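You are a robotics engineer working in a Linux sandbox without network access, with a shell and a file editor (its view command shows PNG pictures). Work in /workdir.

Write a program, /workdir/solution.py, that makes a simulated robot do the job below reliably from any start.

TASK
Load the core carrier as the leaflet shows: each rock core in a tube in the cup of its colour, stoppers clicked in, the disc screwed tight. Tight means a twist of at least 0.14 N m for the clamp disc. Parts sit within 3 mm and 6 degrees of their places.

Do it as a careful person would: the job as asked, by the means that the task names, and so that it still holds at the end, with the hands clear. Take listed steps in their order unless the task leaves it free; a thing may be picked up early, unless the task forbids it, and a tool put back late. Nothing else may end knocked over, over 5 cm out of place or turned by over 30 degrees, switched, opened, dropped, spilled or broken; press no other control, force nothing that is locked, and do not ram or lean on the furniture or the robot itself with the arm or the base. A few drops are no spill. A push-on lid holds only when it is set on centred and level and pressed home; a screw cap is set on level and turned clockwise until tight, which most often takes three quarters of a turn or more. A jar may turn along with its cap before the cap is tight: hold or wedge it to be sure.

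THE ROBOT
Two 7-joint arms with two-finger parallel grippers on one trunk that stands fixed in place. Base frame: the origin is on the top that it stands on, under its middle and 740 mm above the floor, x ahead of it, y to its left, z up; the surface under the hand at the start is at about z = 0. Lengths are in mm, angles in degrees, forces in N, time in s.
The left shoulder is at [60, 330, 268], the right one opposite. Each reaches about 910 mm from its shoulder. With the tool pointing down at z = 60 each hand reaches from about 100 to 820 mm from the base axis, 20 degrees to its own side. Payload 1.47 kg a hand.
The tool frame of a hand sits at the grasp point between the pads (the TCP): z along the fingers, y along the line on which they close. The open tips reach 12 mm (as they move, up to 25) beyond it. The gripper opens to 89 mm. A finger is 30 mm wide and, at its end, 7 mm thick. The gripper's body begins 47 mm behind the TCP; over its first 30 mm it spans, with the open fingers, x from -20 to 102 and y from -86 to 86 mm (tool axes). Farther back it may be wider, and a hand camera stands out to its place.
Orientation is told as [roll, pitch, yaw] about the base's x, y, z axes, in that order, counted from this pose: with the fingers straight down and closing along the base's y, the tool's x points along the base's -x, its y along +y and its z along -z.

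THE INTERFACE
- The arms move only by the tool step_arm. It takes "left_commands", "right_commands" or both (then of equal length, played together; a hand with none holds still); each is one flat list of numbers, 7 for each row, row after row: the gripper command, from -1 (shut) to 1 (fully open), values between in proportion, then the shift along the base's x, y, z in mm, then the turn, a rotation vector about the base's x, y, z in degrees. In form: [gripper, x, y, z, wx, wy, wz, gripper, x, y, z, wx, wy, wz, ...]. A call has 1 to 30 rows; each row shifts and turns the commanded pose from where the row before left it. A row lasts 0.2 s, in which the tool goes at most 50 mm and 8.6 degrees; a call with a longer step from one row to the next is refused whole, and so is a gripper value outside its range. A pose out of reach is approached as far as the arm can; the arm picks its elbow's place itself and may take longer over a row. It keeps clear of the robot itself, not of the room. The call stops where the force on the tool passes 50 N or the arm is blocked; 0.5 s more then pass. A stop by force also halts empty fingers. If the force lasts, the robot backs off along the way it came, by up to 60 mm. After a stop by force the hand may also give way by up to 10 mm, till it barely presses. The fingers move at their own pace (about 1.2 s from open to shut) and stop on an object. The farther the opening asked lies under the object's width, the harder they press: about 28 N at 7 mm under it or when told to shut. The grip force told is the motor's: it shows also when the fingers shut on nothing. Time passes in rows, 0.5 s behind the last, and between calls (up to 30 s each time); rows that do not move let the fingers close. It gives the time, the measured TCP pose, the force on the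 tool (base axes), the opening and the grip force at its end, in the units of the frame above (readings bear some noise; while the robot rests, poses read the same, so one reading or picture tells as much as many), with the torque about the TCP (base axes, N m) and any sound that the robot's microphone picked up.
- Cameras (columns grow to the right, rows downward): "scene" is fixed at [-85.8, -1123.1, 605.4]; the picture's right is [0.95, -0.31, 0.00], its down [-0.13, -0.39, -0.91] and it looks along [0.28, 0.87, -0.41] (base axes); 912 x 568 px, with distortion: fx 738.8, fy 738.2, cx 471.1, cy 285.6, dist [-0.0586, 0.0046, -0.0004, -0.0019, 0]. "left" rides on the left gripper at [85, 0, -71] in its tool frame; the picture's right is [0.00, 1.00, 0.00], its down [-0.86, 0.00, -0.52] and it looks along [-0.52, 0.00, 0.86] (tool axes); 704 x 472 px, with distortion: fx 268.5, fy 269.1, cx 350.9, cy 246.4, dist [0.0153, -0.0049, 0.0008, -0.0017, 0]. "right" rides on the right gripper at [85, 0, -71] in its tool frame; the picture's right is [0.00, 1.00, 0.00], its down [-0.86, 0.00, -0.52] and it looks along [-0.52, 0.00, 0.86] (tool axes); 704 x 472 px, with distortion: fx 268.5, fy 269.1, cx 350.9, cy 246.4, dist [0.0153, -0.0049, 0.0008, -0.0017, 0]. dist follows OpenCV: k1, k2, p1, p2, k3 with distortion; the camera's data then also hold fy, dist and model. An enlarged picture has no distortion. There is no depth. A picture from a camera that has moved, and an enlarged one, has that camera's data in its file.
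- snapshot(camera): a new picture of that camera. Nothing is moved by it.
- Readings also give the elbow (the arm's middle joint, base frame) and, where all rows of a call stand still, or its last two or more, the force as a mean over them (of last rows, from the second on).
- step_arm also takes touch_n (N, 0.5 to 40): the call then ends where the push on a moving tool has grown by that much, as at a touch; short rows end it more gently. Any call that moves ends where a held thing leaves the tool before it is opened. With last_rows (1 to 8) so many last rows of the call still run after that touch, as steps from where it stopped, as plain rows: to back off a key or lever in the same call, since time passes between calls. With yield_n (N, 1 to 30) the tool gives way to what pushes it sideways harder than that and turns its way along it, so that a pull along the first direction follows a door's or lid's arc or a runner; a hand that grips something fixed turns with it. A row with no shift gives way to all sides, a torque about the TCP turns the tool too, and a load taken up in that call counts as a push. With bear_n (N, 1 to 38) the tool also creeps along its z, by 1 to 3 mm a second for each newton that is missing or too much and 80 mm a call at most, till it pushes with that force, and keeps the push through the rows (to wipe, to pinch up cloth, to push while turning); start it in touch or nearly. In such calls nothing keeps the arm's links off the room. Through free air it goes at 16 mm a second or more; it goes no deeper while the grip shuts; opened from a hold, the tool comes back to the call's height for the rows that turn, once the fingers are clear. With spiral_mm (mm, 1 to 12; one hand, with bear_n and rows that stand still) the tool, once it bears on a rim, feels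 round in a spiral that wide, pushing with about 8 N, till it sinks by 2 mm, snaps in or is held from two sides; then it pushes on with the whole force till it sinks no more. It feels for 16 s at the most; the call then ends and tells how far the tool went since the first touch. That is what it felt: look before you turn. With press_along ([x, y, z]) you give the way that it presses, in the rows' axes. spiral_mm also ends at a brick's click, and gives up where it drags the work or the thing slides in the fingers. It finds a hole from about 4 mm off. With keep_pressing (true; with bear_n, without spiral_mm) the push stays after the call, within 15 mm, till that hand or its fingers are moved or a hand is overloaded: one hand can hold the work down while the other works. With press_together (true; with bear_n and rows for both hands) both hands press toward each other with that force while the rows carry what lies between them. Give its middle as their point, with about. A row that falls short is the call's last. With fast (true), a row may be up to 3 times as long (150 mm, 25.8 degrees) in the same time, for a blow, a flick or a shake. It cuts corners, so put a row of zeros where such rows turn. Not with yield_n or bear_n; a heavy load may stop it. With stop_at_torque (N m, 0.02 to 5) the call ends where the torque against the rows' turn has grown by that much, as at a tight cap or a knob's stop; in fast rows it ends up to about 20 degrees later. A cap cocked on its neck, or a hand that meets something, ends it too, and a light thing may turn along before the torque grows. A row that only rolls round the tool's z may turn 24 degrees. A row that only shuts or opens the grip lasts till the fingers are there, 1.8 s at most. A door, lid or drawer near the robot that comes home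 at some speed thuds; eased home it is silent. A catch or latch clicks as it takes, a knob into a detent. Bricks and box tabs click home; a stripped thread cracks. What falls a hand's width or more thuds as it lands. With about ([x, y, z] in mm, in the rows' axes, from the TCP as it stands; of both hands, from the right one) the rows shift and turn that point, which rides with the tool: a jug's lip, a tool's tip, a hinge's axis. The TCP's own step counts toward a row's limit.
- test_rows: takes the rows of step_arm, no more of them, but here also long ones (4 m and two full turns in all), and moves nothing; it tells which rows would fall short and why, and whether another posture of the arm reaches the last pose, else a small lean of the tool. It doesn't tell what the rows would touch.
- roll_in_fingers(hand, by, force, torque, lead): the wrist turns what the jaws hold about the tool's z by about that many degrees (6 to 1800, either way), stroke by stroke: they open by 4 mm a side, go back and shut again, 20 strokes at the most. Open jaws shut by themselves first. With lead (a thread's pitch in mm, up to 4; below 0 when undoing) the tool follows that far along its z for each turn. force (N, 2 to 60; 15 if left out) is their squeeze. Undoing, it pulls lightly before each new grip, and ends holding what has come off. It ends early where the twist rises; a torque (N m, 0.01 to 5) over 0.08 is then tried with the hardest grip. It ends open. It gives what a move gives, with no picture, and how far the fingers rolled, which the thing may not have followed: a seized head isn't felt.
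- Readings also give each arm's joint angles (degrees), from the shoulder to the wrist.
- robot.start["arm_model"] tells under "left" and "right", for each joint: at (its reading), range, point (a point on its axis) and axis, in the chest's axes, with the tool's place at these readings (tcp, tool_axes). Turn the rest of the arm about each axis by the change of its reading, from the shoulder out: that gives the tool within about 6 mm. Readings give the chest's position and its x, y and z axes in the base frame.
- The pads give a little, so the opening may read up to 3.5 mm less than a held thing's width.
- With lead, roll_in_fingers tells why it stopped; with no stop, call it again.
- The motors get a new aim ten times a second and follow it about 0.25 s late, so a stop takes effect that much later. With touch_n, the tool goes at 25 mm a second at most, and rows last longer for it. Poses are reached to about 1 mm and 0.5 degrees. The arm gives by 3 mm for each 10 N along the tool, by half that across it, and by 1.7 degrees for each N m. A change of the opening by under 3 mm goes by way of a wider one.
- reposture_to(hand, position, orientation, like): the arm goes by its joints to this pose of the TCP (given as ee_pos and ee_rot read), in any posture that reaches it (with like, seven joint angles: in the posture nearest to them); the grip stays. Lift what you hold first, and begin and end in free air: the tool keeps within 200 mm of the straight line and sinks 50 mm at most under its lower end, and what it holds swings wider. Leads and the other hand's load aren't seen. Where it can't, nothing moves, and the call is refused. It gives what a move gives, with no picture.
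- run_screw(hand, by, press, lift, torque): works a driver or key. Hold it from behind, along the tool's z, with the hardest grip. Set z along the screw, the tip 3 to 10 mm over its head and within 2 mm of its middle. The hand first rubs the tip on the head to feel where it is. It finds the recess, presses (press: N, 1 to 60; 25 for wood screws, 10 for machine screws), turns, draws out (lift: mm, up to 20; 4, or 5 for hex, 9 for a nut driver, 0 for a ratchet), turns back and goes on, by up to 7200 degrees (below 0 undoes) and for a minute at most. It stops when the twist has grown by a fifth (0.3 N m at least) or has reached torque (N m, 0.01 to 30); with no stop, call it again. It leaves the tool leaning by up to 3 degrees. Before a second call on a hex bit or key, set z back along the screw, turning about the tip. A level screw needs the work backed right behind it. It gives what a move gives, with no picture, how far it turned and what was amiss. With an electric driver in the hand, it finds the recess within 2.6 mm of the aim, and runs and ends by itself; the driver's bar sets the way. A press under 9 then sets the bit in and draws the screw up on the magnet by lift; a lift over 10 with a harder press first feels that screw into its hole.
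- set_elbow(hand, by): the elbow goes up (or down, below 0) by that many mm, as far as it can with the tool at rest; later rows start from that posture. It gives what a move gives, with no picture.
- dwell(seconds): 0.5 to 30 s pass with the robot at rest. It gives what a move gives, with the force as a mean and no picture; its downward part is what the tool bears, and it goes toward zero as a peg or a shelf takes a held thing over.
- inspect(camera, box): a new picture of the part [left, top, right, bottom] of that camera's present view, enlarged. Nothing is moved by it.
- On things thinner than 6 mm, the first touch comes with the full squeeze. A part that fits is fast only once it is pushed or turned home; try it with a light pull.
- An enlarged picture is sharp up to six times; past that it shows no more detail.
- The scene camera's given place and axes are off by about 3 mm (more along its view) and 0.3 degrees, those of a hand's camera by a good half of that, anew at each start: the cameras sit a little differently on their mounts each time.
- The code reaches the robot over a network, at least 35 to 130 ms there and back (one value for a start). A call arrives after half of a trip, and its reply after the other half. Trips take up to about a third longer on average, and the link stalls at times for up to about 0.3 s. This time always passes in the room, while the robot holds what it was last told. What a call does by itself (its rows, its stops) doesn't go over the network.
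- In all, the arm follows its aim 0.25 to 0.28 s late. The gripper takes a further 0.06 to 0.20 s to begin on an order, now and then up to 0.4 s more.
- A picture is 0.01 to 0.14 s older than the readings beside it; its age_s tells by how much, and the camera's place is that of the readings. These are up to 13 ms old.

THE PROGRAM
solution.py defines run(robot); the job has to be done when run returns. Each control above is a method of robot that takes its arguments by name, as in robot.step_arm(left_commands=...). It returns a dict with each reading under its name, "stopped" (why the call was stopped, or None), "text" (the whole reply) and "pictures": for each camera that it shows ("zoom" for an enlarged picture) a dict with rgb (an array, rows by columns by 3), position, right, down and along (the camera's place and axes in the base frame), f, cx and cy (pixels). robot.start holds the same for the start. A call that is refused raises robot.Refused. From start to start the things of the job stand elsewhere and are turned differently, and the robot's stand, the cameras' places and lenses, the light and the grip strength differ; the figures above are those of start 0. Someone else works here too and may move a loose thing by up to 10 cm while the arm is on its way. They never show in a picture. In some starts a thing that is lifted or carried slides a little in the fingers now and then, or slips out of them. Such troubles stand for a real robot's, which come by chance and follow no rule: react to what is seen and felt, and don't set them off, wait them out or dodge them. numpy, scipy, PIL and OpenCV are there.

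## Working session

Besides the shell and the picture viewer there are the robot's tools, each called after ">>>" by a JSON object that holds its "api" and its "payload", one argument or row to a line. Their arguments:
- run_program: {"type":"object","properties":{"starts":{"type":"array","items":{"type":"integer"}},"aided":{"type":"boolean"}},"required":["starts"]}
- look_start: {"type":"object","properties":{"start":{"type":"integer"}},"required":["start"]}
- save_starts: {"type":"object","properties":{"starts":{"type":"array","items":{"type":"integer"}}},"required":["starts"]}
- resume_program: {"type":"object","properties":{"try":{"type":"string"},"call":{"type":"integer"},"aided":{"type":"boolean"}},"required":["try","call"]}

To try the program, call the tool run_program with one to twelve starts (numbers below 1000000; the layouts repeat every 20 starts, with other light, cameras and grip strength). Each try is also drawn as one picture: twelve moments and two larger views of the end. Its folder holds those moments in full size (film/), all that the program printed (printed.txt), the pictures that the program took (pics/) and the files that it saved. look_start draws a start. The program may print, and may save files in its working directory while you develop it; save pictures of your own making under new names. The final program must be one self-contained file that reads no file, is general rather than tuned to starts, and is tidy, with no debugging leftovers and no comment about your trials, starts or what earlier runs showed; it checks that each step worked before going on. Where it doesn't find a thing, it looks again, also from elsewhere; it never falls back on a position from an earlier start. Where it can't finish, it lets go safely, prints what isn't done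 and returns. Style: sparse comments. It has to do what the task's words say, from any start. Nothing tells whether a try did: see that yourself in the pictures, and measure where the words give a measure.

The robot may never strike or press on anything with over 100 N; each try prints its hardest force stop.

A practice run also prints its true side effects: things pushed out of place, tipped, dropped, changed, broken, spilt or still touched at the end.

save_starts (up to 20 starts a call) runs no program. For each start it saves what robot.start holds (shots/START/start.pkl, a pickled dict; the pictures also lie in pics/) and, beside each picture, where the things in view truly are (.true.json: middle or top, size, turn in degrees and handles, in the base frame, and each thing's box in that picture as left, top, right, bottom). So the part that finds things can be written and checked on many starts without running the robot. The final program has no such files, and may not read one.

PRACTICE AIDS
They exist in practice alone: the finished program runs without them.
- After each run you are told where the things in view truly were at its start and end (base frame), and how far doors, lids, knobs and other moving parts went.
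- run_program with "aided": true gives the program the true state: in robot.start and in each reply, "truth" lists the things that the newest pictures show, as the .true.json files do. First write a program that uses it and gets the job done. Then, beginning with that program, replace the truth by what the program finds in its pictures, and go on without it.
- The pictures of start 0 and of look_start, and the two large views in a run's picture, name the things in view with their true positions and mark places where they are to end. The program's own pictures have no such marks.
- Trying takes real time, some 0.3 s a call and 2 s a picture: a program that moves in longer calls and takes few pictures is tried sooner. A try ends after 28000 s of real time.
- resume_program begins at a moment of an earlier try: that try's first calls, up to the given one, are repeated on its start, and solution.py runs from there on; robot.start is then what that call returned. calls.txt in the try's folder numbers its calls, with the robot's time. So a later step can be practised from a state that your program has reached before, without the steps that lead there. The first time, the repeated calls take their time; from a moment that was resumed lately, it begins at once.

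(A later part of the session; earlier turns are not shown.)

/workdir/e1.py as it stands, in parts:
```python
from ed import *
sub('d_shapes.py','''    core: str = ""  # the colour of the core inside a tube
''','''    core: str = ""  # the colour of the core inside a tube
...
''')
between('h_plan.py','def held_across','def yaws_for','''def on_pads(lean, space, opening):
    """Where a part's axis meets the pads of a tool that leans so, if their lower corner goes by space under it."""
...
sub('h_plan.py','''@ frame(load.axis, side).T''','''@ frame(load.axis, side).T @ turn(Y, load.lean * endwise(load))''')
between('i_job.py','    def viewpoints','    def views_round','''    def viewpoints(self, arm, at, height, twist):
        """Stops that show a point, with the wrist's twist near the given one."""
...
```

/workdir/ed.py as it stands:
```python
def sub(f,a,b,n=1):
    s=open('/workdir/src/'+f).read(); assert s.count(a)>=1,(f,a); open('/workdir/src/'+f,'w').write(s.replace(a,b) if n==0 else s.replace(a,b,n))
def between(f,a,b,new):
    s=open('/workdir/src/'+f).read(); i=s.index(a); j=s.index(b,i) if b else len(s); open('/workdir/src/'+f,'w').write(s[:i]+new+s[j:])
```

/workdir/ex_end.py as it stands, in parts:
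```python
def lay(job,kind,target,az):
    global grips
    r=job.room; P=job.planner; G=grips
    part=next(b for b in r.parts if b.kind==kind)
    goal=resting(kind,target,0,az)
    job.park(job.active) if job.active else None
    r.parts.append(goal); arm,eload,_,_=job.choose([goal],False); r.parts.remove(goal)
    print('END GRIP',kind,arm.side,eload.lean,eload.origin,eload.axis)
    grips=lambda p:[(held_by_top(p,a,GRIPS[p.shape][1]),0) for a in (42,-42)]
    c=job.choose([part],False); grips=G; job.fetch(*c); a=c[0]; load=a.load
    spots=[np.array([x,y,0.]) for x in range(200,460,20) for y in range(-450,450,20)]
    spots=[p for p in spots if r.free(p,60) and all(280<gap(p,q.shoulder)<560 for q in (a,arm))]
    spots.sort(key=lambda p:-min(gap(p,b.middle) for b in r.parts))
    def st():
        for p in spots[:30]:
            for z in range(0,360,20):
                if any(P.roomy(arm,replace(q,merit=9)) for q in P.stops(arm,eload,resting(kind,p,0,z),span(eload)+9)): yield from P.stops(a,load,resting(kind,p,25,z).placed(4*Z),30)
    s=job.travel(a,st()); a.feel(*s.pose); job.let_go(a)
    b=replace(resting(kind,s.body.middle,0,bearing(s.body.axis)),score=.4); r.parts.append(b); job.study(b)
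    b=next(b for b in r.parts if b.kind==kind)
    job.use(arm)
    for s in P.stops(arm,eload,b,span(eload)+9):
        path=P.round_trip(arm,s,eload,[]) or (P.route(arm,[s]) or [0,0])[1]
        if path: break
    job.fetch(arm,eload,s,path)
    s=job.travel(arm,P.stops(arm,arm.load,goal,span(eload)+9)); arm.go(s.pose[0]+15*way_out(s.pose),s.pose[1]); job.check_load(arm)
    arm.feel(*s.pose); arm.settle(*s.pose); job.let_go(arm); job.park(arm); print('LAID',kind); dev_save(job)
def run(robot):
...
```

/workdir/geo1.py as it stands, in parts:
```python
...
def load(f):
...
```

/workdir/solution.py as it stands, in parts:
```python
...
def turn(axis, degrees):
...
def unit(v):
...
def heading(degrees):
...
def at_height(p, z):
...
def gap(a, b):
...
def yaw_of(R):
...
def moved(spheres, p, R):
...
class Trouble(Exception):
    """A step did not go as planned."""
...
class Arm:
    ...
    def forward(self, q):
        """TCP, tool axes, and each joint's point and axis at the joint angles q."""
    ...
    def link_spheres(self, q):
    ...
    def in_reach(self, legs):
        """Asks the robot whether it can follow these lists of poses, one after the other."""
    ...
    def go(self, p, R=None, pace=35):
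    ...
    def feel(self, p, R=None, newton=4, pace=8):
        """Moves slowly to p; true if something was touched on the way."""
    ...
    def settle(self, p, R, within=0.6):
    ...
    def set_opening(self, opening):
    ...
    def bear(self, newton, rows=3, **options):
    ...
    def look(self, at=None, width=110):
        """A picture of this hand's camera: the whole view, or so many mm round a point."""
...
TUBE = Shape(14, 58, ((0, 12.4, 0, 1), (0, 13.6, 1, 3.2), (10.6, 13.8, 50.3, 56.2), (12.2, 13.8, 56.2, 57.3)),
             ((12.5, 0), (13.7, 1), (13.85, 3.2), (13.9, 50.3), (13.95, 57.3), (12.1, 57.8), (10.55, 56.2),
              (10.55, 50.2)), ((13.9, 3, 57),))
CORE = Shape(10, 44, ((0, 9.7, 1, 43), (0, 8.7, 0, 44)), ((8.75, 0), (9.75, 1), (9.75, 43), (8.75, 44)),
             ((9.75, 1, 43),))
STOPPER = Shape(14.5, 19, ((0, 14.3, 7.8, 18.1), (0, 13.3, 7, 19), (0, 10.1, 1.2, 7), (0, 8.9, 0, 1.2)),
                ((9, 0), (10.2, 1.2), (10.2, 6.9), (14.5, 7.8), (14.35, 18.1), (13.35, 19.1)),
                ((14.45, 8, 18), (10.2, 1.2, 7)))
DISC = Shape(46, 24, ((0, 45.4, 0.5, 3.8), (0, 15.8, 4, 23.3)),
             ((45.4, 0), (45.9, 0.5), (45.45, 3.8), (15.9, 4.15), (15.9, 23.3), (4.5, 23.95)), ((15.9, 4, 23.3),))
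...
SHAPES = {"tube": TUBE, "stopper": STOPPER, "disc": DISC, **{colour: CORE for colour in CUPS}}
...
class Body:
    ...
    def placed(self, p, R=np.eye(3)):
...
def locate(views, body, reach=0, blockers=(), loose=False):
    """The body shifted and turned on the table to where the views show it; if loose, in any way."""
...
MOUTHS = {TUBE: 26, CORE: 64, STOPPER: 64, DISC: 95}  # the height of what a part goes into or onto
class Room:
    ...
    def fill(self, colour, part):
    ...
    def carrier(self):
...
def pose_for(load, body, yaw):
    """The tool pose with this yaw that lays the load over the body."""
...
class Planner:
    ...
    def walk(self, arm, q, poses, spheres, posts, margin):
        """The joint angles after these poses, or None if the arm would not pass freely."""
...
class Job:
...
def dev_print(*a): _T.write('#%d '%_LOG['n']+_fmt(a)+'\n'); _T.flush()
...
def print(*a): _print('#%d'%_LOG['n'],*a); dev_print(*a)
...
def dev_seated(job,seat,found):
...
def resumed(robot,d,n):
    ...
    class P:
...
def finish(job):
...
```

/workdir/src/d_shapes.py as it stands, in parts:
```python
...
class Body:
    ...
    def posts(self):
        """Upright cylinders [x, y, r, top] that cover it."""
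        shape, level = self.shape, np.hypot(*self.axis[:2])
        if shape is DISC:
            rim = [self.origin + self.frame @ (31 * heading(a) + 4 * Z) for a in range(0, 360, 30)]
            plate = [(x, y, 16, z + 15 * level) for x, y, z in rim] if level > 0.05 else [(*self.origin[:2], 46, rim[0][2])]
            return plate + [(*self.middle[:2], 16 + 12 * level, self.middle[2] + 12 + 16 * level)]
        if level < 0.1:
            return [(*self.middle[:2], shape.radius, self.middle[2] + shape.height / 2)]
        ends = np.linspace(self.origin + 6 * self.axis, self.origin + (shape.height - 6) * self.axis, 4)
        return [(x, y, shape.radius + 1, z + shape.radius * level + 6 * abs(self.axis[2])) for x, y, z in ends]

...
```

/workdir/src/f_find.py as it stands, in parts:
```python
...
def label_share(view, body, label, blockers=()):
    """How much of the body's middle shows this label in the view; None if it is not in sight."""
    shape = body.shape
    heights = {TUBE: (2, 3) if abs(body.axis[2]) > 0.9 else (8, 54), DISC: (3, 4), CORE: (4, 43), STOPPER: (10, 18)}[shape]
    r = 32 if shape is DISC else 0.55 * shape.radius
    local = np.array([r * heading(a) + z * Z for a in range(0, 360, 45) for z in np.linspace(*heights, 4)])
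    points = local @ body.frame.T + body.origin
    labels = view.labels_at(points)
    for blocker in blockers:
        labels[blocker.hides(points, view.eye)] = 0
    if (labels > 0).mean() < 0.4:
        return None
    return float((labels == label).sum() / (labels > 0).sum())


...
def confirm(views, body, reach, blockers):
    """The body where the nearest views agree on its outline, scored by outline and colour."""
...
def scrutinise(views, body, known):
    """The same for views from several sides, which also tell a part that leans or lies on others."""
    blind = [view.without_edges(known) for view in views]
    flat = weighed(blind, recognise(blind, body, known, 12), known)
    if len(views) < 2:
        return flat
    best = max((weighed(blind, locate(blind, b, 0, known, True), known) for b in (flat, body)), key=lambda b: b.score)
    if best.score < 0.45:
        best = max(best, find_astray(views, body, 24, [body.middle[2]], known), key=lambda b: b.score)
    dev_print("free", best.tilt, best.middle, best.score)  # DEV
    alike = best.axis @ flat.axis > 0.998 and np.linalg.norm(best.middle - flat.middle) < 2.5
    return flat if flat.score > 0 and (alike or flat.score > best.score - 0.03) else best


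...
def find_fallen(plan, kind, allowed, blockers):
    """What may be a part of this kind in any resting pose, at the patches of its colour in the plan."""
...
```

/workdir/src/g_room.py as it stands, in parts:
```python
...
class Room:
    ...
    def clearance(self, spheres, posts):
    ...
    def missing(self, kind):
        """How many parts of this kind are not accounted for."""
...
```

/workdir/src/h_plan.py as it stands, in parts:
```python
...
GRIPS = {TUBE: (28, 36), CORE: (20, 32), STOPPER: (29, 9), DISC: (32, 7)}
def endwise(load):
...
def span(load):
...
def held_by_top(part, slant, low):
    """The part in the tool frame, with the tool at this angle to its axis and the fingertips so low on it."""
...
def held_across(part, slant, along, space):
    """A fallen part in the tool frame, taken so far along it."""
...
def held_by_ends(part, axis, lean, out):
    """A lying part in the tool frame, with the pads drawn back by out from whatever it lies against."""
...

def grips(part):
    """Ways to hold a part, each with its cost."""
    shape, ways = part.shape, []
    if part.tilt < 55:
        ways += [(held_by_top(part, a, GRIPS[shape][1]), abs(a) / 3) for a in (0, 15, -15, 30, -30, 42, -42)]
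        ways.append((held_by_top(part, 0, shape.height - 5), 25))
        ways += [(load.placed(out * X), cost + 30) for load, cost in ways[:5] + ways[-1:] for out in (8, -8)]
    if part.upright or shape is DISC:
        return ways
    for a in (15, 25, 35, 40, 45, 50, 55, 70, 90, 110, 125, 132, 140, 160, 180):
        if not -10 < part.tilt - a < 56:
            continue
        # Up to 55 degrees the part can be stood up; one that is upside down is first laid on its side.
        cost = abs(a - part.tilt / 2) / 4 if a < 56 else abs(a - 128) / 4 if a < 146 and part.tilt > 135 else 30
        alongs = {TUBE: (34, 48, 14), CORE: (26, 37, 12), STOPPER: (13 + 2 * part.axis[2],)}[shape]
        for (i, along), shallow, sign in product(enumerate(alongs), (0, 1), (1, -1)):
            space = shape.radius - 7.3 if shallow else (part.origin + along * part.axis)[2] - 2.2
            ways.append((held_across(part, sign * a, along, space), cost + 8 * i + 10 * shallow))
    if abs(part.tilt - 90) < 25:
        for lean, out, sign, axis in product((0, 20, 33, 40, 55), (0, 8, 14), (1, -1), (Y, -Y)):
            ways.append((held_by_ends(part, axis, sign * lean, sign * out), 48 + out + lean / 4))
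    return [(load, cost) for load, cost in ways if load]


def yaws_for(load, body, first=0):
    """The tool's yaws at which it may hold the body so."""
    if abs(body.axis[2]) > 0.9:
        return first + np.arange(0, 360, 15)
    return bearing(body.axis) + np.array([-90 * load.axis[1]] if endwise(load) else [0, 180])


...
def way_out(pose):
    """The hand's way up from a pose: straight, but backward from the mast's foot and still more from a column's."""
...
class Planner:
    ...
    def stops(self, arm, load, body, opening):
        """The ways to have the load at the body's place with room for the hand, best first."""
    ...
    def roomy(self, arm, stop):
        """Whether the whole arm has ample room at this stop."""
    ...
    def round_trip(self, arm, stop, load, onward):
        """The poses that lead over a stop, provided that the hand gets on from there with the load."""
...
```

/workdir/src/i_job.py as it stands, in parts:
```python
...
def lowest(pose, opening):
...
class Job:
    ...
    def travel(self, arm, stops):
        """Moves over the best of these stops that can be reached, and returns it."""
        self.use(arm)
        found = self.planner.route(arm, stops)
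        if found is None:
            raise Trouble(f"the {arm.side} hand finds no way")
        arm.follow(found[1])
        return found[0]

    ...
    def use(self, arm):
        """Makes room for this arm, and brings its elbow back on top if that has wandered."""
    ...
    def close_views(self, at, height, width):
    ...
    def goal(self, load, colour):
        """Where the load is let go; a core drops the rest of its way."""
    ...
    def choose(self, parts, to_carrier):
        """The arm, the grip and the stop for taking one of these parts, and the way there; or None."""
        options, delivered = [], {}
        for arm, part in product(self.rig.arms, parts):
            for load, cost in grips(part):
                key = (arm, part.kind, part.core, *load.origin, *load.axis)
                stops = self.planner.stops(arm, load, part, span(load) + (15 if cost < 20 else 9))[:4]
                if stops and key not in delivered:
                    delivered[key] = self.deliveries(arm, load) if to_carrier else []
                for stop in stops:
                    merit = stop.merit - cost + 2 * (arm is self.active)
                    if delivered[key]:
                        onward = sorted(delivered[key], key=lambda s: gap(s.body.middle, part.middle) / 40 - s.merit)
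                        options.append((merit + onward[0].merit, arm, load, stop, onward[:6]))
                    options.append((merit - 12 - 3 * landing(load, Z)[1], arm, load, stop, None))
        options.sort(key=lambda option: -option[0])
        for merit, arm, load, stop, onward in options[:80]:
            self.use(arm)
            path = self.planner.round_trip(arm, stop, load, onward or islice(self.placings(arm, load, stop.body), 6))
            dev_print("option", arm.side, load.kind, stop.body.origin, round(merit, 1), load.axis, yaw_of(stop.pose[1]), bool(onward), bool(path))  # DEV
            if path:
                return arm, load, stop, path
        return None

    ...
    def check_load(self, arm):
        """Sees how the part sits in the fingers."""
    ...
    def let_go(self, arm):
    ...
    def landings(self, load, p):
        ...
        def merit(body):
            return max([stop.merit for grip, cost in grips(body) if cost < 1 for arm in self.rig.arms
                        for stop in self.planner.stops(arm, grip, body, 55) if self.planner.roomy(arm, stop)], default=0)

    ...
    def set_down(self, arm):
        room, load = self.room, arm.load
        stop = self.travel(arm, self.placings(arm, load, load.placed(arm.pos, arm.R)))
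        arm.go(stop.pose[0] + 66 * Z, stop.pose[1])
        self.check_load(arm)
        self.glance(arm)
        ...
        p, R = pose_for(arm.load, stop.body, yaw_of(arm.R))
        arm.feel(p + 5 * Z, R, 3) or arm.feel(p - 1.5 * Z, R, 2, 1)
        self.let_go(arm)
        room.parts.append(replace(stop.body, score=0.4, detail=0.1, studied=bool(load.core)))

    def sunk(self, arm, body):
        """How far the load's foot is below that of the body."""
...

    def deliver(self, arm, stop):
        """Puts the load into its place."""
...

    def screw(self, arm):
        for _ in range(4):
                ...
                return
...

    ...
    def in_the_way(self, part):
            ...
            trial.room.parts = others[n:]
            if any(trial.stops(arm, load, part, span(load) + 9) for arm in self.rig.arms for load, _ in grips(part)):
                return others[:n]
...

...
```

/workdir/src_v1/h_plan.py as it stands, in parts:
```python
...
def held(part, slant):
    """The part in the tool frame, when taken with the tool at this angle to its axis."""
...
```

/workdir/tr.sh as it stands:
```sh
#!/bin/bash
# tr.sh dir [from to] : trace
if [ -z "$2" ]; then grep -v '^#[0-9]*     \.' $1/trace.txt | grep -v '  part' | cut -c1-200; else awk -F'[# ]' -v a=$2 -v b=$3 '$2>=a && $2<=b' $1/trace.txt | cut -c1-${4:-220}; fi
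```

```bash
cd /workdir && python - <<'EOF'
from ed import *
between('h_plan.py','def grips(part):','def yaws_for(','''def grips(part):
    """Ways to hold a part, each with its cost and the opening to come with."""
    shape, ways, wide = part.shape, [], []
    if part.tilt < 55:
        ways += [(held_by_top(part, a, GRIPS[shape][1]), abs(a) / 3) for a in (0, 15, -15, 30, -30, 42, -42)]
        ways.append((held_by_top(part, 0, shape.height - 5), 25))
        ways += [(load.placed(out * X), cost + 30) for load, cost in ways[:5] + ways[-1:] for out in (8, -8)]
    for a in (15, 25, 35, 40, 45, 50, 55, 70, 90, 110, 125, 132, 140, 160, 180):
        if part.upright or shape is DISC or not -10 < part.tilt - a < 56:
            continue
        # Up to 55 degrees the part can be stood up; one that is upside down is first laid on its side.
        cost = abs(a - part.tilt / 2) / 4 if a < 56 else abs(a - 128) / 4 if a < 146 and part.tilt > 135 else 30
        alongs = {TUBE: (34, 48, 14), CORE: (26, 37, 12), STOPPER: (13 + 2 * part.axis[2],)}[shape]
        for (i, along), shallow, sign in product(enumerate(alongs), (0, 1), (1, -1)):
            space = shape.radius - 7.3 if shallow else (part.origin + along * part.axis)[2] - 2.2
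            ways.append((held_across(part, sign * a, along, space), cost + 8 * i + 10 * shallow))
    if abs(part.tilt - 90) < 25 and shape is not DISC:
        for lean, out, sign, axis in product((0, 20, 33, 40, 55), (0, 8), (1, -1), (Y, -Y)):
            ways.append((held_by_ends(part, axis, sign * lean, sign * out), 48 + out + lean / 4))
        # The arm lets the fingers come nearest to its column when they are wide open.
        wide = [(held_by_ends(part, axis, -lean, -out), 55 + out, 89)
                for lean, out, axis in product((27, 33), (14, 17), (Y, -Y))]
    return [(load, cost, span(load) + (15 if cost < 20 else 9)) for load, cost in ways if load] + wide


''')
sub('i_job.py','''            for load, cost in grips(part):''','''            for load, cost, opening in grips(part):''')
sub('i_job.py','''part, span(load) + (15 if cost < 20 else 9))[:4]''','''part, opening)[:4]''')
sub('i_job.py','''for grip, cost in grips(body) if cost < 1''','''for grip, cost, _ in grips(body) if cost < 1''')
sub('i_job.py','''            if any(trial.stops(arm, load, part, span(load) + 9) for arm in self.rig.arms for load, _ in grips(part)):''','''            if any(trial.stops(arm, load, part, opening) for arm in self.rig.arms for load, _, opening in grips(part)):''')
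sub('i_job.py','''            self.use(arm)
            path = self.planner.round_trip(''','''            self.use(arm)
            if stop.opening > 80 > arm.opening:
                arm.set_opening(89)
            path = self.planner.round_trip(''')
s=open('ex_end.py').read()
s=s.replace("GRIPS[p.shape][1]),0) for","GRIPS[p.shape][1]),0,35) for").replace("arm,eload,_,_=job.choose","arm,eload,es,_=job.choose")
s=s.replace("""    s=job.travel(arm,P.stops(arm,arm.load,goal,span(eload)+9)); arm.go(s.pose[0]+15*way_out(s.pose),s.pose[1]); job.check_load(arm)
    arm.feel(*s.pose); arm.settle(*s.pose); job.let_go(arm);""","""    s=job.travel(arm,P.stops(arm,arm.load,goal.placed(12*heading(az-90)),span(eload)+9)); arm.go(s.pose[0]+15*way_out(s.pose),s.pose[1]); job.check_load(arm)
    arm.feel(*s.pose); arm.settle(*s.pose); arm.set_opening(89) if 0 else None; arm.feel(s.pose[0]-5*heading(az-90)+1*Z); print('AT',arm.load.placed(arm.pos,arm.R).middle-goal.middle); job.let_go(arm);""")
s=s.replace("""    job.use(arm)
    for s in P""","""    job.use(arm); eload=held_by_ends(b,eload.axis,eload.lean,-20)
    for s in P""")
open('ex_end.py','w').write(s)
EOF
./build.sh; python mock.py | sed -n '1p;11p;19,20p' | cut -c1-150; cat ex_end.py >> solution.py; cat >> solution.py <<'EOF'
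def run(robot):
    job=resumed(robot,'028_start60',307)
    lay(job,'white',np.array([60,330,0.])+73*heading(-30),60)
    finish(job)
EOF
```

```text
1974 solution.py
tube 90 0 (300, 150) 1.9 ('left', array([-0.,  0., 61.]), array([ 0.,  0., -1.]), 'lean', 0, 43, 52, np.True_)
red 0 90 (251, -50) 0.5 ('right', array([-7.89, 22.  , 18.28]), array([-0., -1., -0.]), 'lean', 20, 53, 0, np.True_)
red 0 90 (512, -50) 0.4 ('right', array([ -8.  , -22.  ,  16.18]), array([0., 1., 0.]), 'lean', 0, 53, 0, np.True_)
red 0 90 (66, 0) 0.4 ('left', array([ 3.6 , 22.  , 23.42]), array([-0., -1., -0.]), 'lean', 40, 53, 0, np.True_)
```

>>> {"api": "resume_program", "payload": {
  "try": "028_start60",
  "call": 307,
  "aided": true
}}

```text
start 60: the program ran to its end; ended at 1420 s after 832 calls; force stops 0; side effects: none; picture: runs/032_start60/film.png
truly, at the start (base frame, mm): core tube middle [242.0, 213.0, 29.0], turned 106.0 degrees; red rock core middle [404.0, -4.0, 22.0], turned 14.0 degrees; core tube middle [468.0, 37.0, 29.0], turned 140.0 degrees; black rock core middle [265.0, -213.0, 22.0], turned 125.0 degrees; core tube middle [452.0, 267.0, 29.0], turned -48.0 degrees; white rock core middle [270.0, -256.0, 22.0], turned 45.0 degrees; core tube middle [222.0, 67.0, 29.0], turned -47.0 degrees; green rock core middle [275.0, -130.0, 22.0], turned 121.0 degrees; tube stopper middle [211.0, 161.0, 10.0], turned 31.0 degrees; tube stopper middle [393.0, 56.0, 10.0], turned -133.0 degrees; tube stopper middle [223.0, -78.0, 10.0], turned -105.0 degrees; tube stopper middle [423.0, -154.0, 10.0], turned -44.0 degrees; clamp disc middle [362.0, -305.0, 12.0], turned 81.0 degrees; core carrier leaflet middle [614.0, -50.0, 133.0], turned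 -90.0 degrees
truly, at the end (base frame, mm): core tube middle [300.0, -24.0, 35.0], turned 91.0 degrees; red rock core middle [351.0, -76.0, 32.0], turned -9.0 degrees; core tube middle [299.0, -75.0, 35.0], turned 139.0 degrees; black rock core middle [351.0, -25.0, 32.0], turned -4.0 degrees; core tube middle [351.0, -76.0, 35.0], turned -78.0 degrees; white rock core middle [300.0, -24.0, 32.0], turned -76.0 degrees; core tube middle [350.0, -25.0, 35.0], turned -75.0 degrees; green rock core middle [299.0, -75.0, 32.0], turned 76.0 degrees; tube stopper middle [300.0, -24.0, 67.0], turned 91.0 degrees; tube stopper middle [351.0, -76.0, 67.0], turned -31.0 degrees; tube stopper middle [350.0, -25.0, 67.0], turned -120.0 degrees; tube stopper middle [299.0, -75.0, 67.0], turned -29.0 degrees; clamp disc middle [325.0, -50.0, 88.0], turned 125.0 degrees
#320 END GRIP white left -33 [-2.23 22.   25.9 ] [-0. -1. -0.]
#360 STUDY white [436. 429.  10.] tilt 90 0.76 white err [-0.1 -0.2 -0.2] 90
#390 AT [ 4.79 -3.14  0.38]
#394 LAID white
#447 STUDY black [63.  1. 10.] tilt 90 0.61 black err [ 0.   0.6 -0.2] 90
#464 STUDY white [131. 289.  12.] tilt 88 0.47 white err [ 2.9 -1.4  2.3] 90
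#521 Trying again: the fingers did not close on the white
#557 STUDY white [134. 309.  13.] tilt 91 0.28 white err [ 6.9 -4.9  2.5] 90
#557 Trying again: the white is not as it was
#596 STUDY white [128. 314.  10.] tilt 90 0.51 white err [ 0.8  0.4 -0.2] 90
#596 Trying again: the white is not as it was
#624 Trying again: the white slipped out of the fingers
#689 STUDY white [138. 312.  11.] tilt 87 0.56 white err [ 1.  -0.2  0.9] 90
#713 Trying again: the left hand does not come to its place
#771 STUDY white [307. 225.  10.] tilt 90 0.77 white err [-0.  -0.2 -0.2] 90
#868 STUDY black [311. 125.  10.] tilt 90 0.74 black err [-0.4  0.3 -0.2] 90
#913 Trying again: the black slipped out of the fingers
#1139 []
#1139 END {'black': 3, 'white': 3, 'green': 3, 'red': 3} True 1420.5 cpu 95
```

```bash
cd /workdir && d=runs/032_start60; ./tr.sh $d 463 464 200 | grep -v '    \.'; ./tr.sh $d 505 521 150 | grep -v 'test\|option\|STATE' | cut -c1-130 | tail -9;  ./tr.sh $d 614 624 150 | grep -v 'test\|option\|STATE' | cut -c1-130; ./tr.sh $d 700 735 150 | grep -v 'test\|option\|STATE' | cut -c1-130
```

```text
#464 recognise white [126.31 290.04   9.75] [('tube', 0, 0.1), ('white', 90, 0.42)]
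#464 free 88.28 [130.94 288.59  12.27] 0.47
#464 STUDY white [131. 289.  12.] tilt 88 0.47 white err [ 2.9 -1.4  2.3] 90
#514     . step_a l 1  626.00 [239.7 212.5  93.2] [ -2.2 -33.2 147.1] F [-0.3  0.4  0.9] 88.7 [ 22  -7  12 150   0  71   0]  
#515     . step_a l 17 {'touch_n': 5} 631.80 [143.9 278.4  33.2] [ -2.2 -33.2 147.2] F [ 0.8 -0.1  0.8] 88.7 [ 26 -18   9 174   2 
#516     . step_a l 1  632.60 [144.6 277.5  32.9] [ -1.8 -32.8 146.4] F [ 0.6 -1.1  0.2] 88.7 [ 26 -18   9 174   2  57  -1]  
#517     . step_a l 1  633.40 [144.6 277.5  32.9] [ -1.8 -32.8 146.4] F [ 0.4 -0.1  0.6] 88.7 [ 26 -18   9 174   2  57  -1]  
#518 down white [117.85 271.28  11.61] 0.40 white err [ 2.06 -0.82 -4.01]
#519     . step_a l 1  634.50 [144.  278.   32.5] [ -2.1 -33.2 142.6] F [-0.1 -0.2 -0.3] 88.7 [ 28 -18  11 174   1  57  -2]  
#520     . step_a l 1  636.90 [144.4 278.4  32.1] [ -2.2 -33.2 142.7] F [ 0.   0.2 -0.1] 0.0 [ 28 -18  11 174   1  57  -2]  
#521     . step_a l 1  638.90 [144.4 278.4  32. ] [ -2.2 -33.2 142.7] F [-0.1  0.2 -0.1] 88.9 [ 28 -18  11 174   1  57  -2]  
#521 Trying again: the fingers did not close on the white
#614     . step_a l 1  752.10 [143.2 310.6  30.7] [  0.  -32.9 165.8] F [-0.3 -0.5 -0.3] 88.7 [ 43 -24 -37 176 -17  59  12]  
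#615     . step_a l 1  752.90 [143.2 310.6  30.7] [  0.  -32.9 165.8] F [ 0.4  0.2 -0.6] 88.7 [ 43 -24 -37 176 -17  59  12]  
#616     . step_a l 1  753.70 [143.2 310.6  30.7] [  0.  -32.9 165.8] F [ 0.2  0.8 -0.2] 88.7 [ 43 -24 -37 176 -17  59  12]  
#617     . step_a l 1  754.50 [143.2 310.6  30.7] [  0.  -32.9 165.8] F [-0.5  1.1 -0.5] 88.7 [ 43 -24 -37 176 -17  59  12]  
#618     . step_a l 1  755.30 [143.2 310.6  30.7] [  0.  -32.9 165.8] F [ 0.6  0.1 -0.4] 88.7 [ 43 -24 -37 176 -17  59  12]  
#619     . step_a l 1  757.60 [148.  310.2  31.7] [  0.3 -32.5 165.3] F [ 7.9  1.7 -1. ] 44.4 [ 43 -24 -37 176 -17  59  12]  
#620     . step_a l 1  758.50 [147.9 310.2  31.7] [  0.3 -32.5 165.3] F [7.9 2.6 0.6] 44.4 [ 43 -24 -37 176 -17  59  12]  
#623     . step_a l 8  760.10 [196.3 297.2  57.9] [  0.2 -31.4 165.6] F [-0.6  0.3  2.4] 14.3 [ 46 -21 -35 166 -12  63  10] stoppe
#624     . step_a l 1  761.70 [193.2 298.1  57.3] [  0.3 -31.9 165.4] F [0.6 0.1 0.1] 44.9 [ 46 -21 -35 167 -12  64  10]  
#624 Trying again: the white slipped out of the fingers
#700     . step_a l 1  848.30 [300.2 251.3 102.2] [ -3.9 -40.1 165.8] F [ 0.8  0.1 -0.4] 52.8 [ 14   5   5 136  -1  80   4]  
#701     . step_a l 1  849.10 [300.1 251.2 102.1] [ -3.9 -40.1 165.7] F [-0.2  0.2 -1.1] 52.8 [ 14   5   5 136  -1  80   4]  
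#703     . step_a l 1  850.30 [300.1 251.2 102.1] [ -3.9 -40.1 165.7] F [ 0.1 -0.5  0.1] 52.8 [ 14   5   5 136  -1  80   4]  
#704 hover white [130.6  291.45   9.76] 0.35 white err [-0.21 -0.48 -0.92]
#705     . step_a l 1  851.40 [300.  252.6 100.7] [ -3.3 -39.8 163.6] F [0.6 0.  0.4] 52.8 [ 14   5   5 136  -2  79   3]  
#706     . step_a l 1  852.10 [298.7 251.  102.8] [ -3.9 -40.  164. ] F [ 0.9  0.2 -0.6] 52.8 [ 15   4   5 136  -2  80   3]  
#707     . step_a l 22 {'touch_n': 5} 859.70 [153.9 306.6  32.2] [ -3.9 -40.1 164. ] F [0.6 0.2 0.4] 52.8 [ 14  -9   5 169  -2  60
#708     . step_a l 1  860.50 [154.3 306.5  32.3] [ -3.9 -40.  164. ] F [ 0.  -0.4  0.6] 52.8 [ 14  -9   5 169  -2  60   3]  
#709     . step_a l 1  861.30 [154.2 306.5  32.3] [ -3.9 -40.  164. ] F [-0.8 -0.1  0.4] 52.8 [ 14  -9   5 169  -2  60   3]  
#710     . step_a l 1  862.10 [154.2 306.5  32.3] [ -3.9 -40.  164. ] F [ 0.  -0.2  0.1] 52.8 [ 14  -9   5 169  -2  60   3]  
#711     . step_a l 1  862.90 [154.2 306.5  32.3] [ -3.9 -40.  164. ] F [-0.1 -0.8 -0.1] 52.8 [ 14  -9   5 169  -2  60   3]  
#712     . step_a l 1  863.70 [154.2 306.5  32.3] [ -3.9 -40.  164. ] F [0.9 0.1 0.4] 52.8 [ 14  -9   5 169  -2  60   3]  
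#713     . step_a l 1  864.60 [154.2 306.5  32.3] [ -3.9 -40.  164. ] F [ 0.3  0.  -1. ] 52.8 [ 14  -9   5 169  -2  60   3]  
#713 Trying again: the left hand does not come to its place
#726     . step_a l 1  868.50 [154.2 306.5  32.2] [ -3.9 -40.1 164. ] F [0.4 0.4 1.4] 89.1 [ 14  -9   5 169  -2  60   3]  
#729     . step_a l 6  870.60 [261.4 261.6  93.7] [ -3.6 -32.8 163.3] F [ 0.   0.3 -0.5] 89.1 [ 15  -8   6 150  -1  71   3]  
#730     . step_a l 1  871.40 [260.9 262.   93.6] [ -3.6 -32.9 163.4] F [ 0.1  0.2 -0.1] 89.1 [ 15  -8   6 150  -1  71   3]  
#731     . step_a l 1  872.20 [264.  258.6  94.6] [ -3.6 -32.9 163.4] F [-1.5  0.2  0.8] 89.1 [ 15  -7   6 149  -1  71   3]  
#732     . step_a l 1  873.00 [264.4 257.6  94.8] [ -3.6 -32.9 163.4] F [-0.8  0.3 -0.1] 89.1 [ 15  -7   6 149  -1  71   3]  
#734     . step_a l 1  874.20 [264.4 257.6  94.8] [ -3.6 -32.9 163.4] F [-0.2  0.5 -0.3] 89.1 [ 15  -7   6 149  -1  71   3]  
#735 hover white [130.28 291.28   9.76] 0.43 white err [ 0.15 -0.23 -1.12]
```

```bash
cd /workdir && python - <<'EOF'
from ed import *
sub('f_find.py','best.axis @ flat.axis > 0.998 and np.linalg.norm(best.middle - flat.middle) < 2.5','best.axis @ flat.axis > 0.996 and np.linalg.norm(best.middle - flat.middle) < 4.5')
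sub('d_shapes.py','''            plate = [(x, y, 16, z + 15 * level) for x, y, z in rim] if level > 0.05 else [(*self.origin[:2], 46, rim[0][2])]
''','''            plate = [(x, y, 16, z + 15 * level) for x, y, z in rim]
            if level < 0.05:
                plate = [(*self.origin[:2], 46, rim[0][2])]
''')
sub('f_find.py','''    heights = {TUBE: (2, 3) if abs(body.axis[2]) > 0.9 else (8, 54), DISC: (3, 4), CORE: (4, 43), STOPPER: (10, 18)}[shape]
''','''    heights = {TUBE: (2, 3) if abs(body.axis[2]) > 0.9 else (8, 54),
               DISC: (3, 4), CORE: (4, 43), STOPPER: (10, 18)}[shape]
''')
sub('i_job.py','''        arm.feel(p + 5 * Z, R, 3) or arm.feel(p - 1.5 * Z, R, 2, 1)
''','''        if not arm.feel(p + 5 * Z, R, 3):
            arm.feel(p - 1.5 * Z, R, 2, 1)
''')
between('i_job.py','''    def deliver(self, arm, stop):''','''    def screw(self, arm):''','''    def click_in(self, arm, seat, p, R):
        self.rig.heard.clear()
        arm.feel(p - 3 * Z, R, 14, 1.2)
        dev_print("stopper", self.sunk(arm, seat), self.rig.heard, arm.force)  # DEV
        if not self.rig.heard:
            arm.bear(14, spiral_mm=3)
            dev_print("stopper again", self.sunk(arm, seat), self.rig.heard, arm.force)  # DEV
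        if not self.rig.heard and self.sunk(arm, seat) < -0.7:
            raise Trouble("the stopper does not click in")

    def slide_in(self, arm, seat, p, R):
        """Lowers the load by touch; the disc comes only as far as the start of its thread."""
        depth, beyond = {TUBE: (-0.5, 1.5), CORE: (0, 0), DISC: (-5.5, 1)}[seat.shape]
        end = p - (depth + beyond) * Z
        arm.feel(end, R, 8, 2)
        dev_print("inserted", self.sunk(arm, seat), arm.force)  # DEV
        if self.sunk(arm, seat) < depth - 2:
            arm.feel(end, R, 12, 1)
            dev_print("again", self.sunk(arm, seat), arm.force)  # DEV
        if self.sunk(arm, seat) < depth - 8:
            arm.bear(8, spiral_mm=4)
            dev_print("spiral", self.sunk(arm, seat), arm.force, self.rig.state["text"][-200:])  # DEV
        if self.sunk(arm, seat) < depth - 3:
            raise Trouble(f"the {seat.kind} does not go in")

    def deliver(self, arm, stop):
        """Puts the load into its place, and sees that it sits there."""
        shape, seat = arm.load.shape, stop.body
        over = (MOUTHS[shape] - seat.origin[2]) * Z
        arm.go(stop.pose[0] + over + 14 * Z, stop.pose[1])
        self.check_load(arm)
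        p, R = pose_for(arm.load, seat, yaw_of(stop.pose[1]))
        arm.settle(p + over + 4 * Z, R, 0.45)
        if shape is STOPPER:
            self.click_in(arm, seat, p, R)
        else:
            self.slide_in(arm, seat, p, R)
        if shape is DISC:
            self.screw(arm)
        load, seat = arm.load, self.room.seat(arm.load.kind, stop.colour)
        self.let_go(arm)
        arm.go(arm.pos + (102 - lowest((arm.pos, arm.R), arm.opening) + 10 * (shape is DISC)) * Z)
        at = at_height(seat.origin, 45 + 35 * (shape is DISC))
        if not (self.seated([arm.look(at, 140)], seat) or self.seated(self.close_views(at, 150, 140), seat)):
            raise Trouble(f"the {seat.kind} is not seen in its place")
        self.room.fill(stop.colour, load)

    def seated(self, views, seat):
        found = locate(views, seat, 0, self.room.carrier())
        dev_seated(self, seat, found)  # DEV
        least = {TUBE: 0.5, CORE: 0.33, STOPPER: 0.42, DISC: 0.5}[seat.shape]
        return found.score > least and gap(found.origin, seat.origin) < 3

''')
EOF
./build.sh final; awk 'length>120{print FILENAME": "FNR": "length}' solution.py; grep -n 'dev_\|DEV' solution.py; python - <<'EOF'
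import ast,re
s=open('/workdir/solution.py').read(); t=ast.parse(s)
names=[n.name for n in ast.walk(t) if isinstance(n,(ast.FunctionDef,ast.ClassDef))]+[x.id for n in t.body if isinstance(n,ast.Assign) for tt in n.targets for x in ast.walk(tt) if isinstance(x,ast.Name)]
print([n for n in set(names) if len(re.findall(r'\b'+n+r'\b',s))<2])
for f in ast.walk(t):
    if isinstance(f,ast.FunctionDef):
        st={x.id for x in ast.walk(f) if isinstance(x,ast.Name) and isinstance(x.ctx,ast.Store)}|{a.arg for a in f.args.args}; ld={x.id for x in ast.walk(f) if isinstance(x,ast.Name) and isinstance(x.ctx,ast.Load)}
        if st-ld-{'_','self'}: print(f.name,st-ld-{'_','self'})
EOF
```

```text
1869 solution.py
solution.py: 890: 121
solution.py: 1084: 124
solution.py: 1250: 122
solution.py: 1295: 122
solution.py: 1641: 121
solution.py: 1663: 121
['run']
edges {'eye'}
```

```bash
cd /workdir && for n in 890 1084 1250 1295 1641 1663; do sed -n "$((n-1)),$((n+1))p" solution.py; echo --; done
```

```text
        found += [best] + sorted((b for b in tried if b.axis @ best.axis < 0.5), key=lambda b: b.score)[-1:]
    turned = [confirm(views, b.turned(turn(Z, a)), 2, blockers) for b in found if abs(b.axis[2]) < 0.99 for a in (-3, 3)]
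    return distinct(found + turned)
--
        plan = Plan([view.without(known) for view in views], *FIELD)
        found = [b for kind in SHAPES if self.missing(kind) > 0 for b in find_fallen(plan, kind, self.free, self.carrier())]
        return [body for body in found if self.free(body.middle)]
--
        posts, hand = self.room.posts(), hand_spheres(89)
        return all(self.room.clearance(np.vstack([moved(hand, *arm.forward(q)[:2]), arm.link_spheres(q)[1:]]), posts) > 25
                   for q in np.linspace(q0, q1, 12))
--
            poses = line((p, R), (p + 40 * Z + aside * heading(away + angle), R), 10)
            if all(self.room.clearance(moved(spheres, *pose), posts) > least for pose in poses) and arm.in_reach([poses]):
                return poses[-1][0]
--
        held, centred = part.placed(-arm.pos @ arm.R, arm.R.T), np.array([1, 0, 1])
        arm.load = load if endwise(load) else replace(held, origin=held.origin * centred, axis=unit(held.axis * centred))

--
            return max([stop.merit for grip, cost, _ in grips(body) if cost < 1 for arm in self.rig.arms
                        for stop in self.planner.stops(arm, grip, body, 55) if self.planner.roomy(arm, stop)], default=0)

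--
```

```bash
cd /workdir && python - <<'EOF'
from ed import *
sub('f_find.py','''    turned = [confirm(views, b.turned(turn(Z, a)), 2, blockers) for b in found if abs(b.axis[2]) < 0.99 for a in (-3, 3)]
''','''    lying = [b for b in found if abs(b.axis[2]) < 0.99]
    turned = [confirm(views, b.turned(turn(Z, a)), 2, blockers) for b in lying for a in (-3, 3)]
''')
sub('g_room.py','''        found = [b for kind in SHAPES if self.missing(kind) > 0 for b in find_fallen(plan, kind, self.free, self.carrier())]
''','''        kinds = [kind for kind in SHAPES if self.missing(kind) > 0]
        found = [body for kind in kinds for body in find_fallen(plan, kind, self.free, self.carrier())]
''')
sub('h_plan.py','''        return all(self.room.clearance(np.vstack([moved(hand, *arm.forward(q)[:2]), arm.link_spheres(q)[1:]]), posts) > 25
                   for q in np.linspace(q0, q1, 12))
''','''        swept = (np.vstack([moved(hand, *arm.forward(q)[:2]), arm.link_spheres(q)[1:]])
                 for q in np.linspace(q0, q1, 12))
        return all(self.room.clearance(spheres, posts) > 25 for spheres in swept)
''')
sub('h_plan.py','''            if all(self.room.clearance(moved(spheres, *pose), posts) > least for pose in poses) and arm.in_reach([poses]):
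''','''            free = all(self.room.clearance(moved(spheres, *pose), posts) > least for pose in poses)
            if free and arm.in_reach([poses]):
''')
sub('i_job.py','''        held, centred = part.placed(-arm.pos @ arm.R, arm.R.T), np.array([1, 0, 1])
        arm.load = load if endwise(load) else replace(held, origin=held.origin * centred, axis=unit(held.axis * centred))
''','''        held = part.placed(-arm.pos @ arm.R, arm.R.T)
        centred = replace(held, origin=held.origin * [1, 0, 1], axis=unit(held.axis * [1, 0, 1]))
        arm.load = load if endwise(load) else centred
''')
sub('i_job.py','''            return max([stop.merit for grip, cost, _ in grips(body) if cost < 1 for arm in self.rig.arms
                        for stop in self.planner.stops(arm, grip, body, 55) if self.planner.roomy(arm, stop)], default=0)
''','''            ways = product(self.rig.arms, [grip for grip, cost, _ in grips(body) if cost < 1])
            return max([stop.merit for arm, grip in ways for stop in self.planner.stops(arm, grip, body, 55)
                        if self.planner.roomy(arm, stop)], default=0)
''')
EOF
./build.sh final; awk 'length>120{print FILENAME": "FNR": "length}' solution.py; python mock.py | wc -l
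```

```text
1875 solution.py
22
```

>>> {"api": "run_program", "payload": {
  "starts": [114]
}}

```text
start 114: the program ran to its end; ended at 713 s after 522 calls; force stops 0; side effects: none; picture: runs/033_start114/film.png
truly, at the start (base frame, mm): core tube middle [326.0, -166.0, 29.0], turned 6.0 degrees; red rock core middle [381.0, -340.0, 22.0], turned 117.0 degrees; core tube middle [167.0, -54.0, 29.0], turned -30.0 degrees; black rock core middle [436.0, -187.0, 22.0], turned -43.0 degrees; core tube middle [388.0, -181.0, 29.0], turned -72.0 degrees; white rock core middle [367.0, -272.0, 22.0], turned 38.0 degrees; core tube middle [407.0, -43.0, 29.0], turned -26.0 degrees; green rock core middle [200.0, -125.0, 22.0], turned -93.0 degrees; tube stopper middle [362.0, 186.0, 10.0], turned 38.0 degrees; tube stopper middle [135.0, 99.0, 10.0], turned -85.0 degrees; tube stopper middle [345.0, 131.0, 10.0], turned -17.0 degrees; tube stopper middle [190.0, -200.0, 10.0], turned 46.0 degrees; clamp disc middle [93.0, -155.0, 12.0], turned 2.0 degrees; core carrier leaflet middle [614.0, -31.0, 133.0], turned -88.0 degrees
truly, at the end (base frame, mm): core tube middle [351.0, -24.0, 35.0], turned 22.0 degrees; red rock core middle [351.0, -76.0, 32.0], turned 111.0 degrees; core tube middle [300.0, -75.0, 35.0], turned -60.0 degrees; black rock core middle [351.0, -25.0, 32.0], turned -9.0 degrees; core tube middle [299.0, -24.0, 35.0], turned 33.0 degrees; white rock core middle [299.0, -24.0, 32.0], turned 128.0 degrees; core tube middle [351.0, -76.0, 35.0], turned 63.0 degrees; green rock core middle [301.0, -75.0, 32.0], turned -119.0 degrees; tube stopper middle [299.0, -24.0, 67.0], turned 23.0 degrees; tube stopper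 middle [300.0, -75.0, 67.0], turned -115.0 degrees; tube stopper middle [351.0, -76.0, 67.0], turned -17.0 degrees; tube stopper middle [351.0, -24.0, 67.0], turned 47.0 degrees; clamp disc middle [325.0, -50.0, 88.0], turned -29.0 degrees
The carrier is loaded and clamped.
```

```bash
cd /workdir; ls runs/033_start114 runs | tail -22 | tr '\n' ' '; md5sum solution.py; cp solution.py final_1.py
```

```text
020_start96 020_start97 021_start94 022_start94 023_start94 025_start94 026_start60 027_start60 028_start60 029_start60 030_start60 031_start60 032_start60 033_start114  runs/033_start114: calls.txt film film.png pics printed.txt solution.py 85a2418acedbd085d1daf91456dea0d2  solution.py
```

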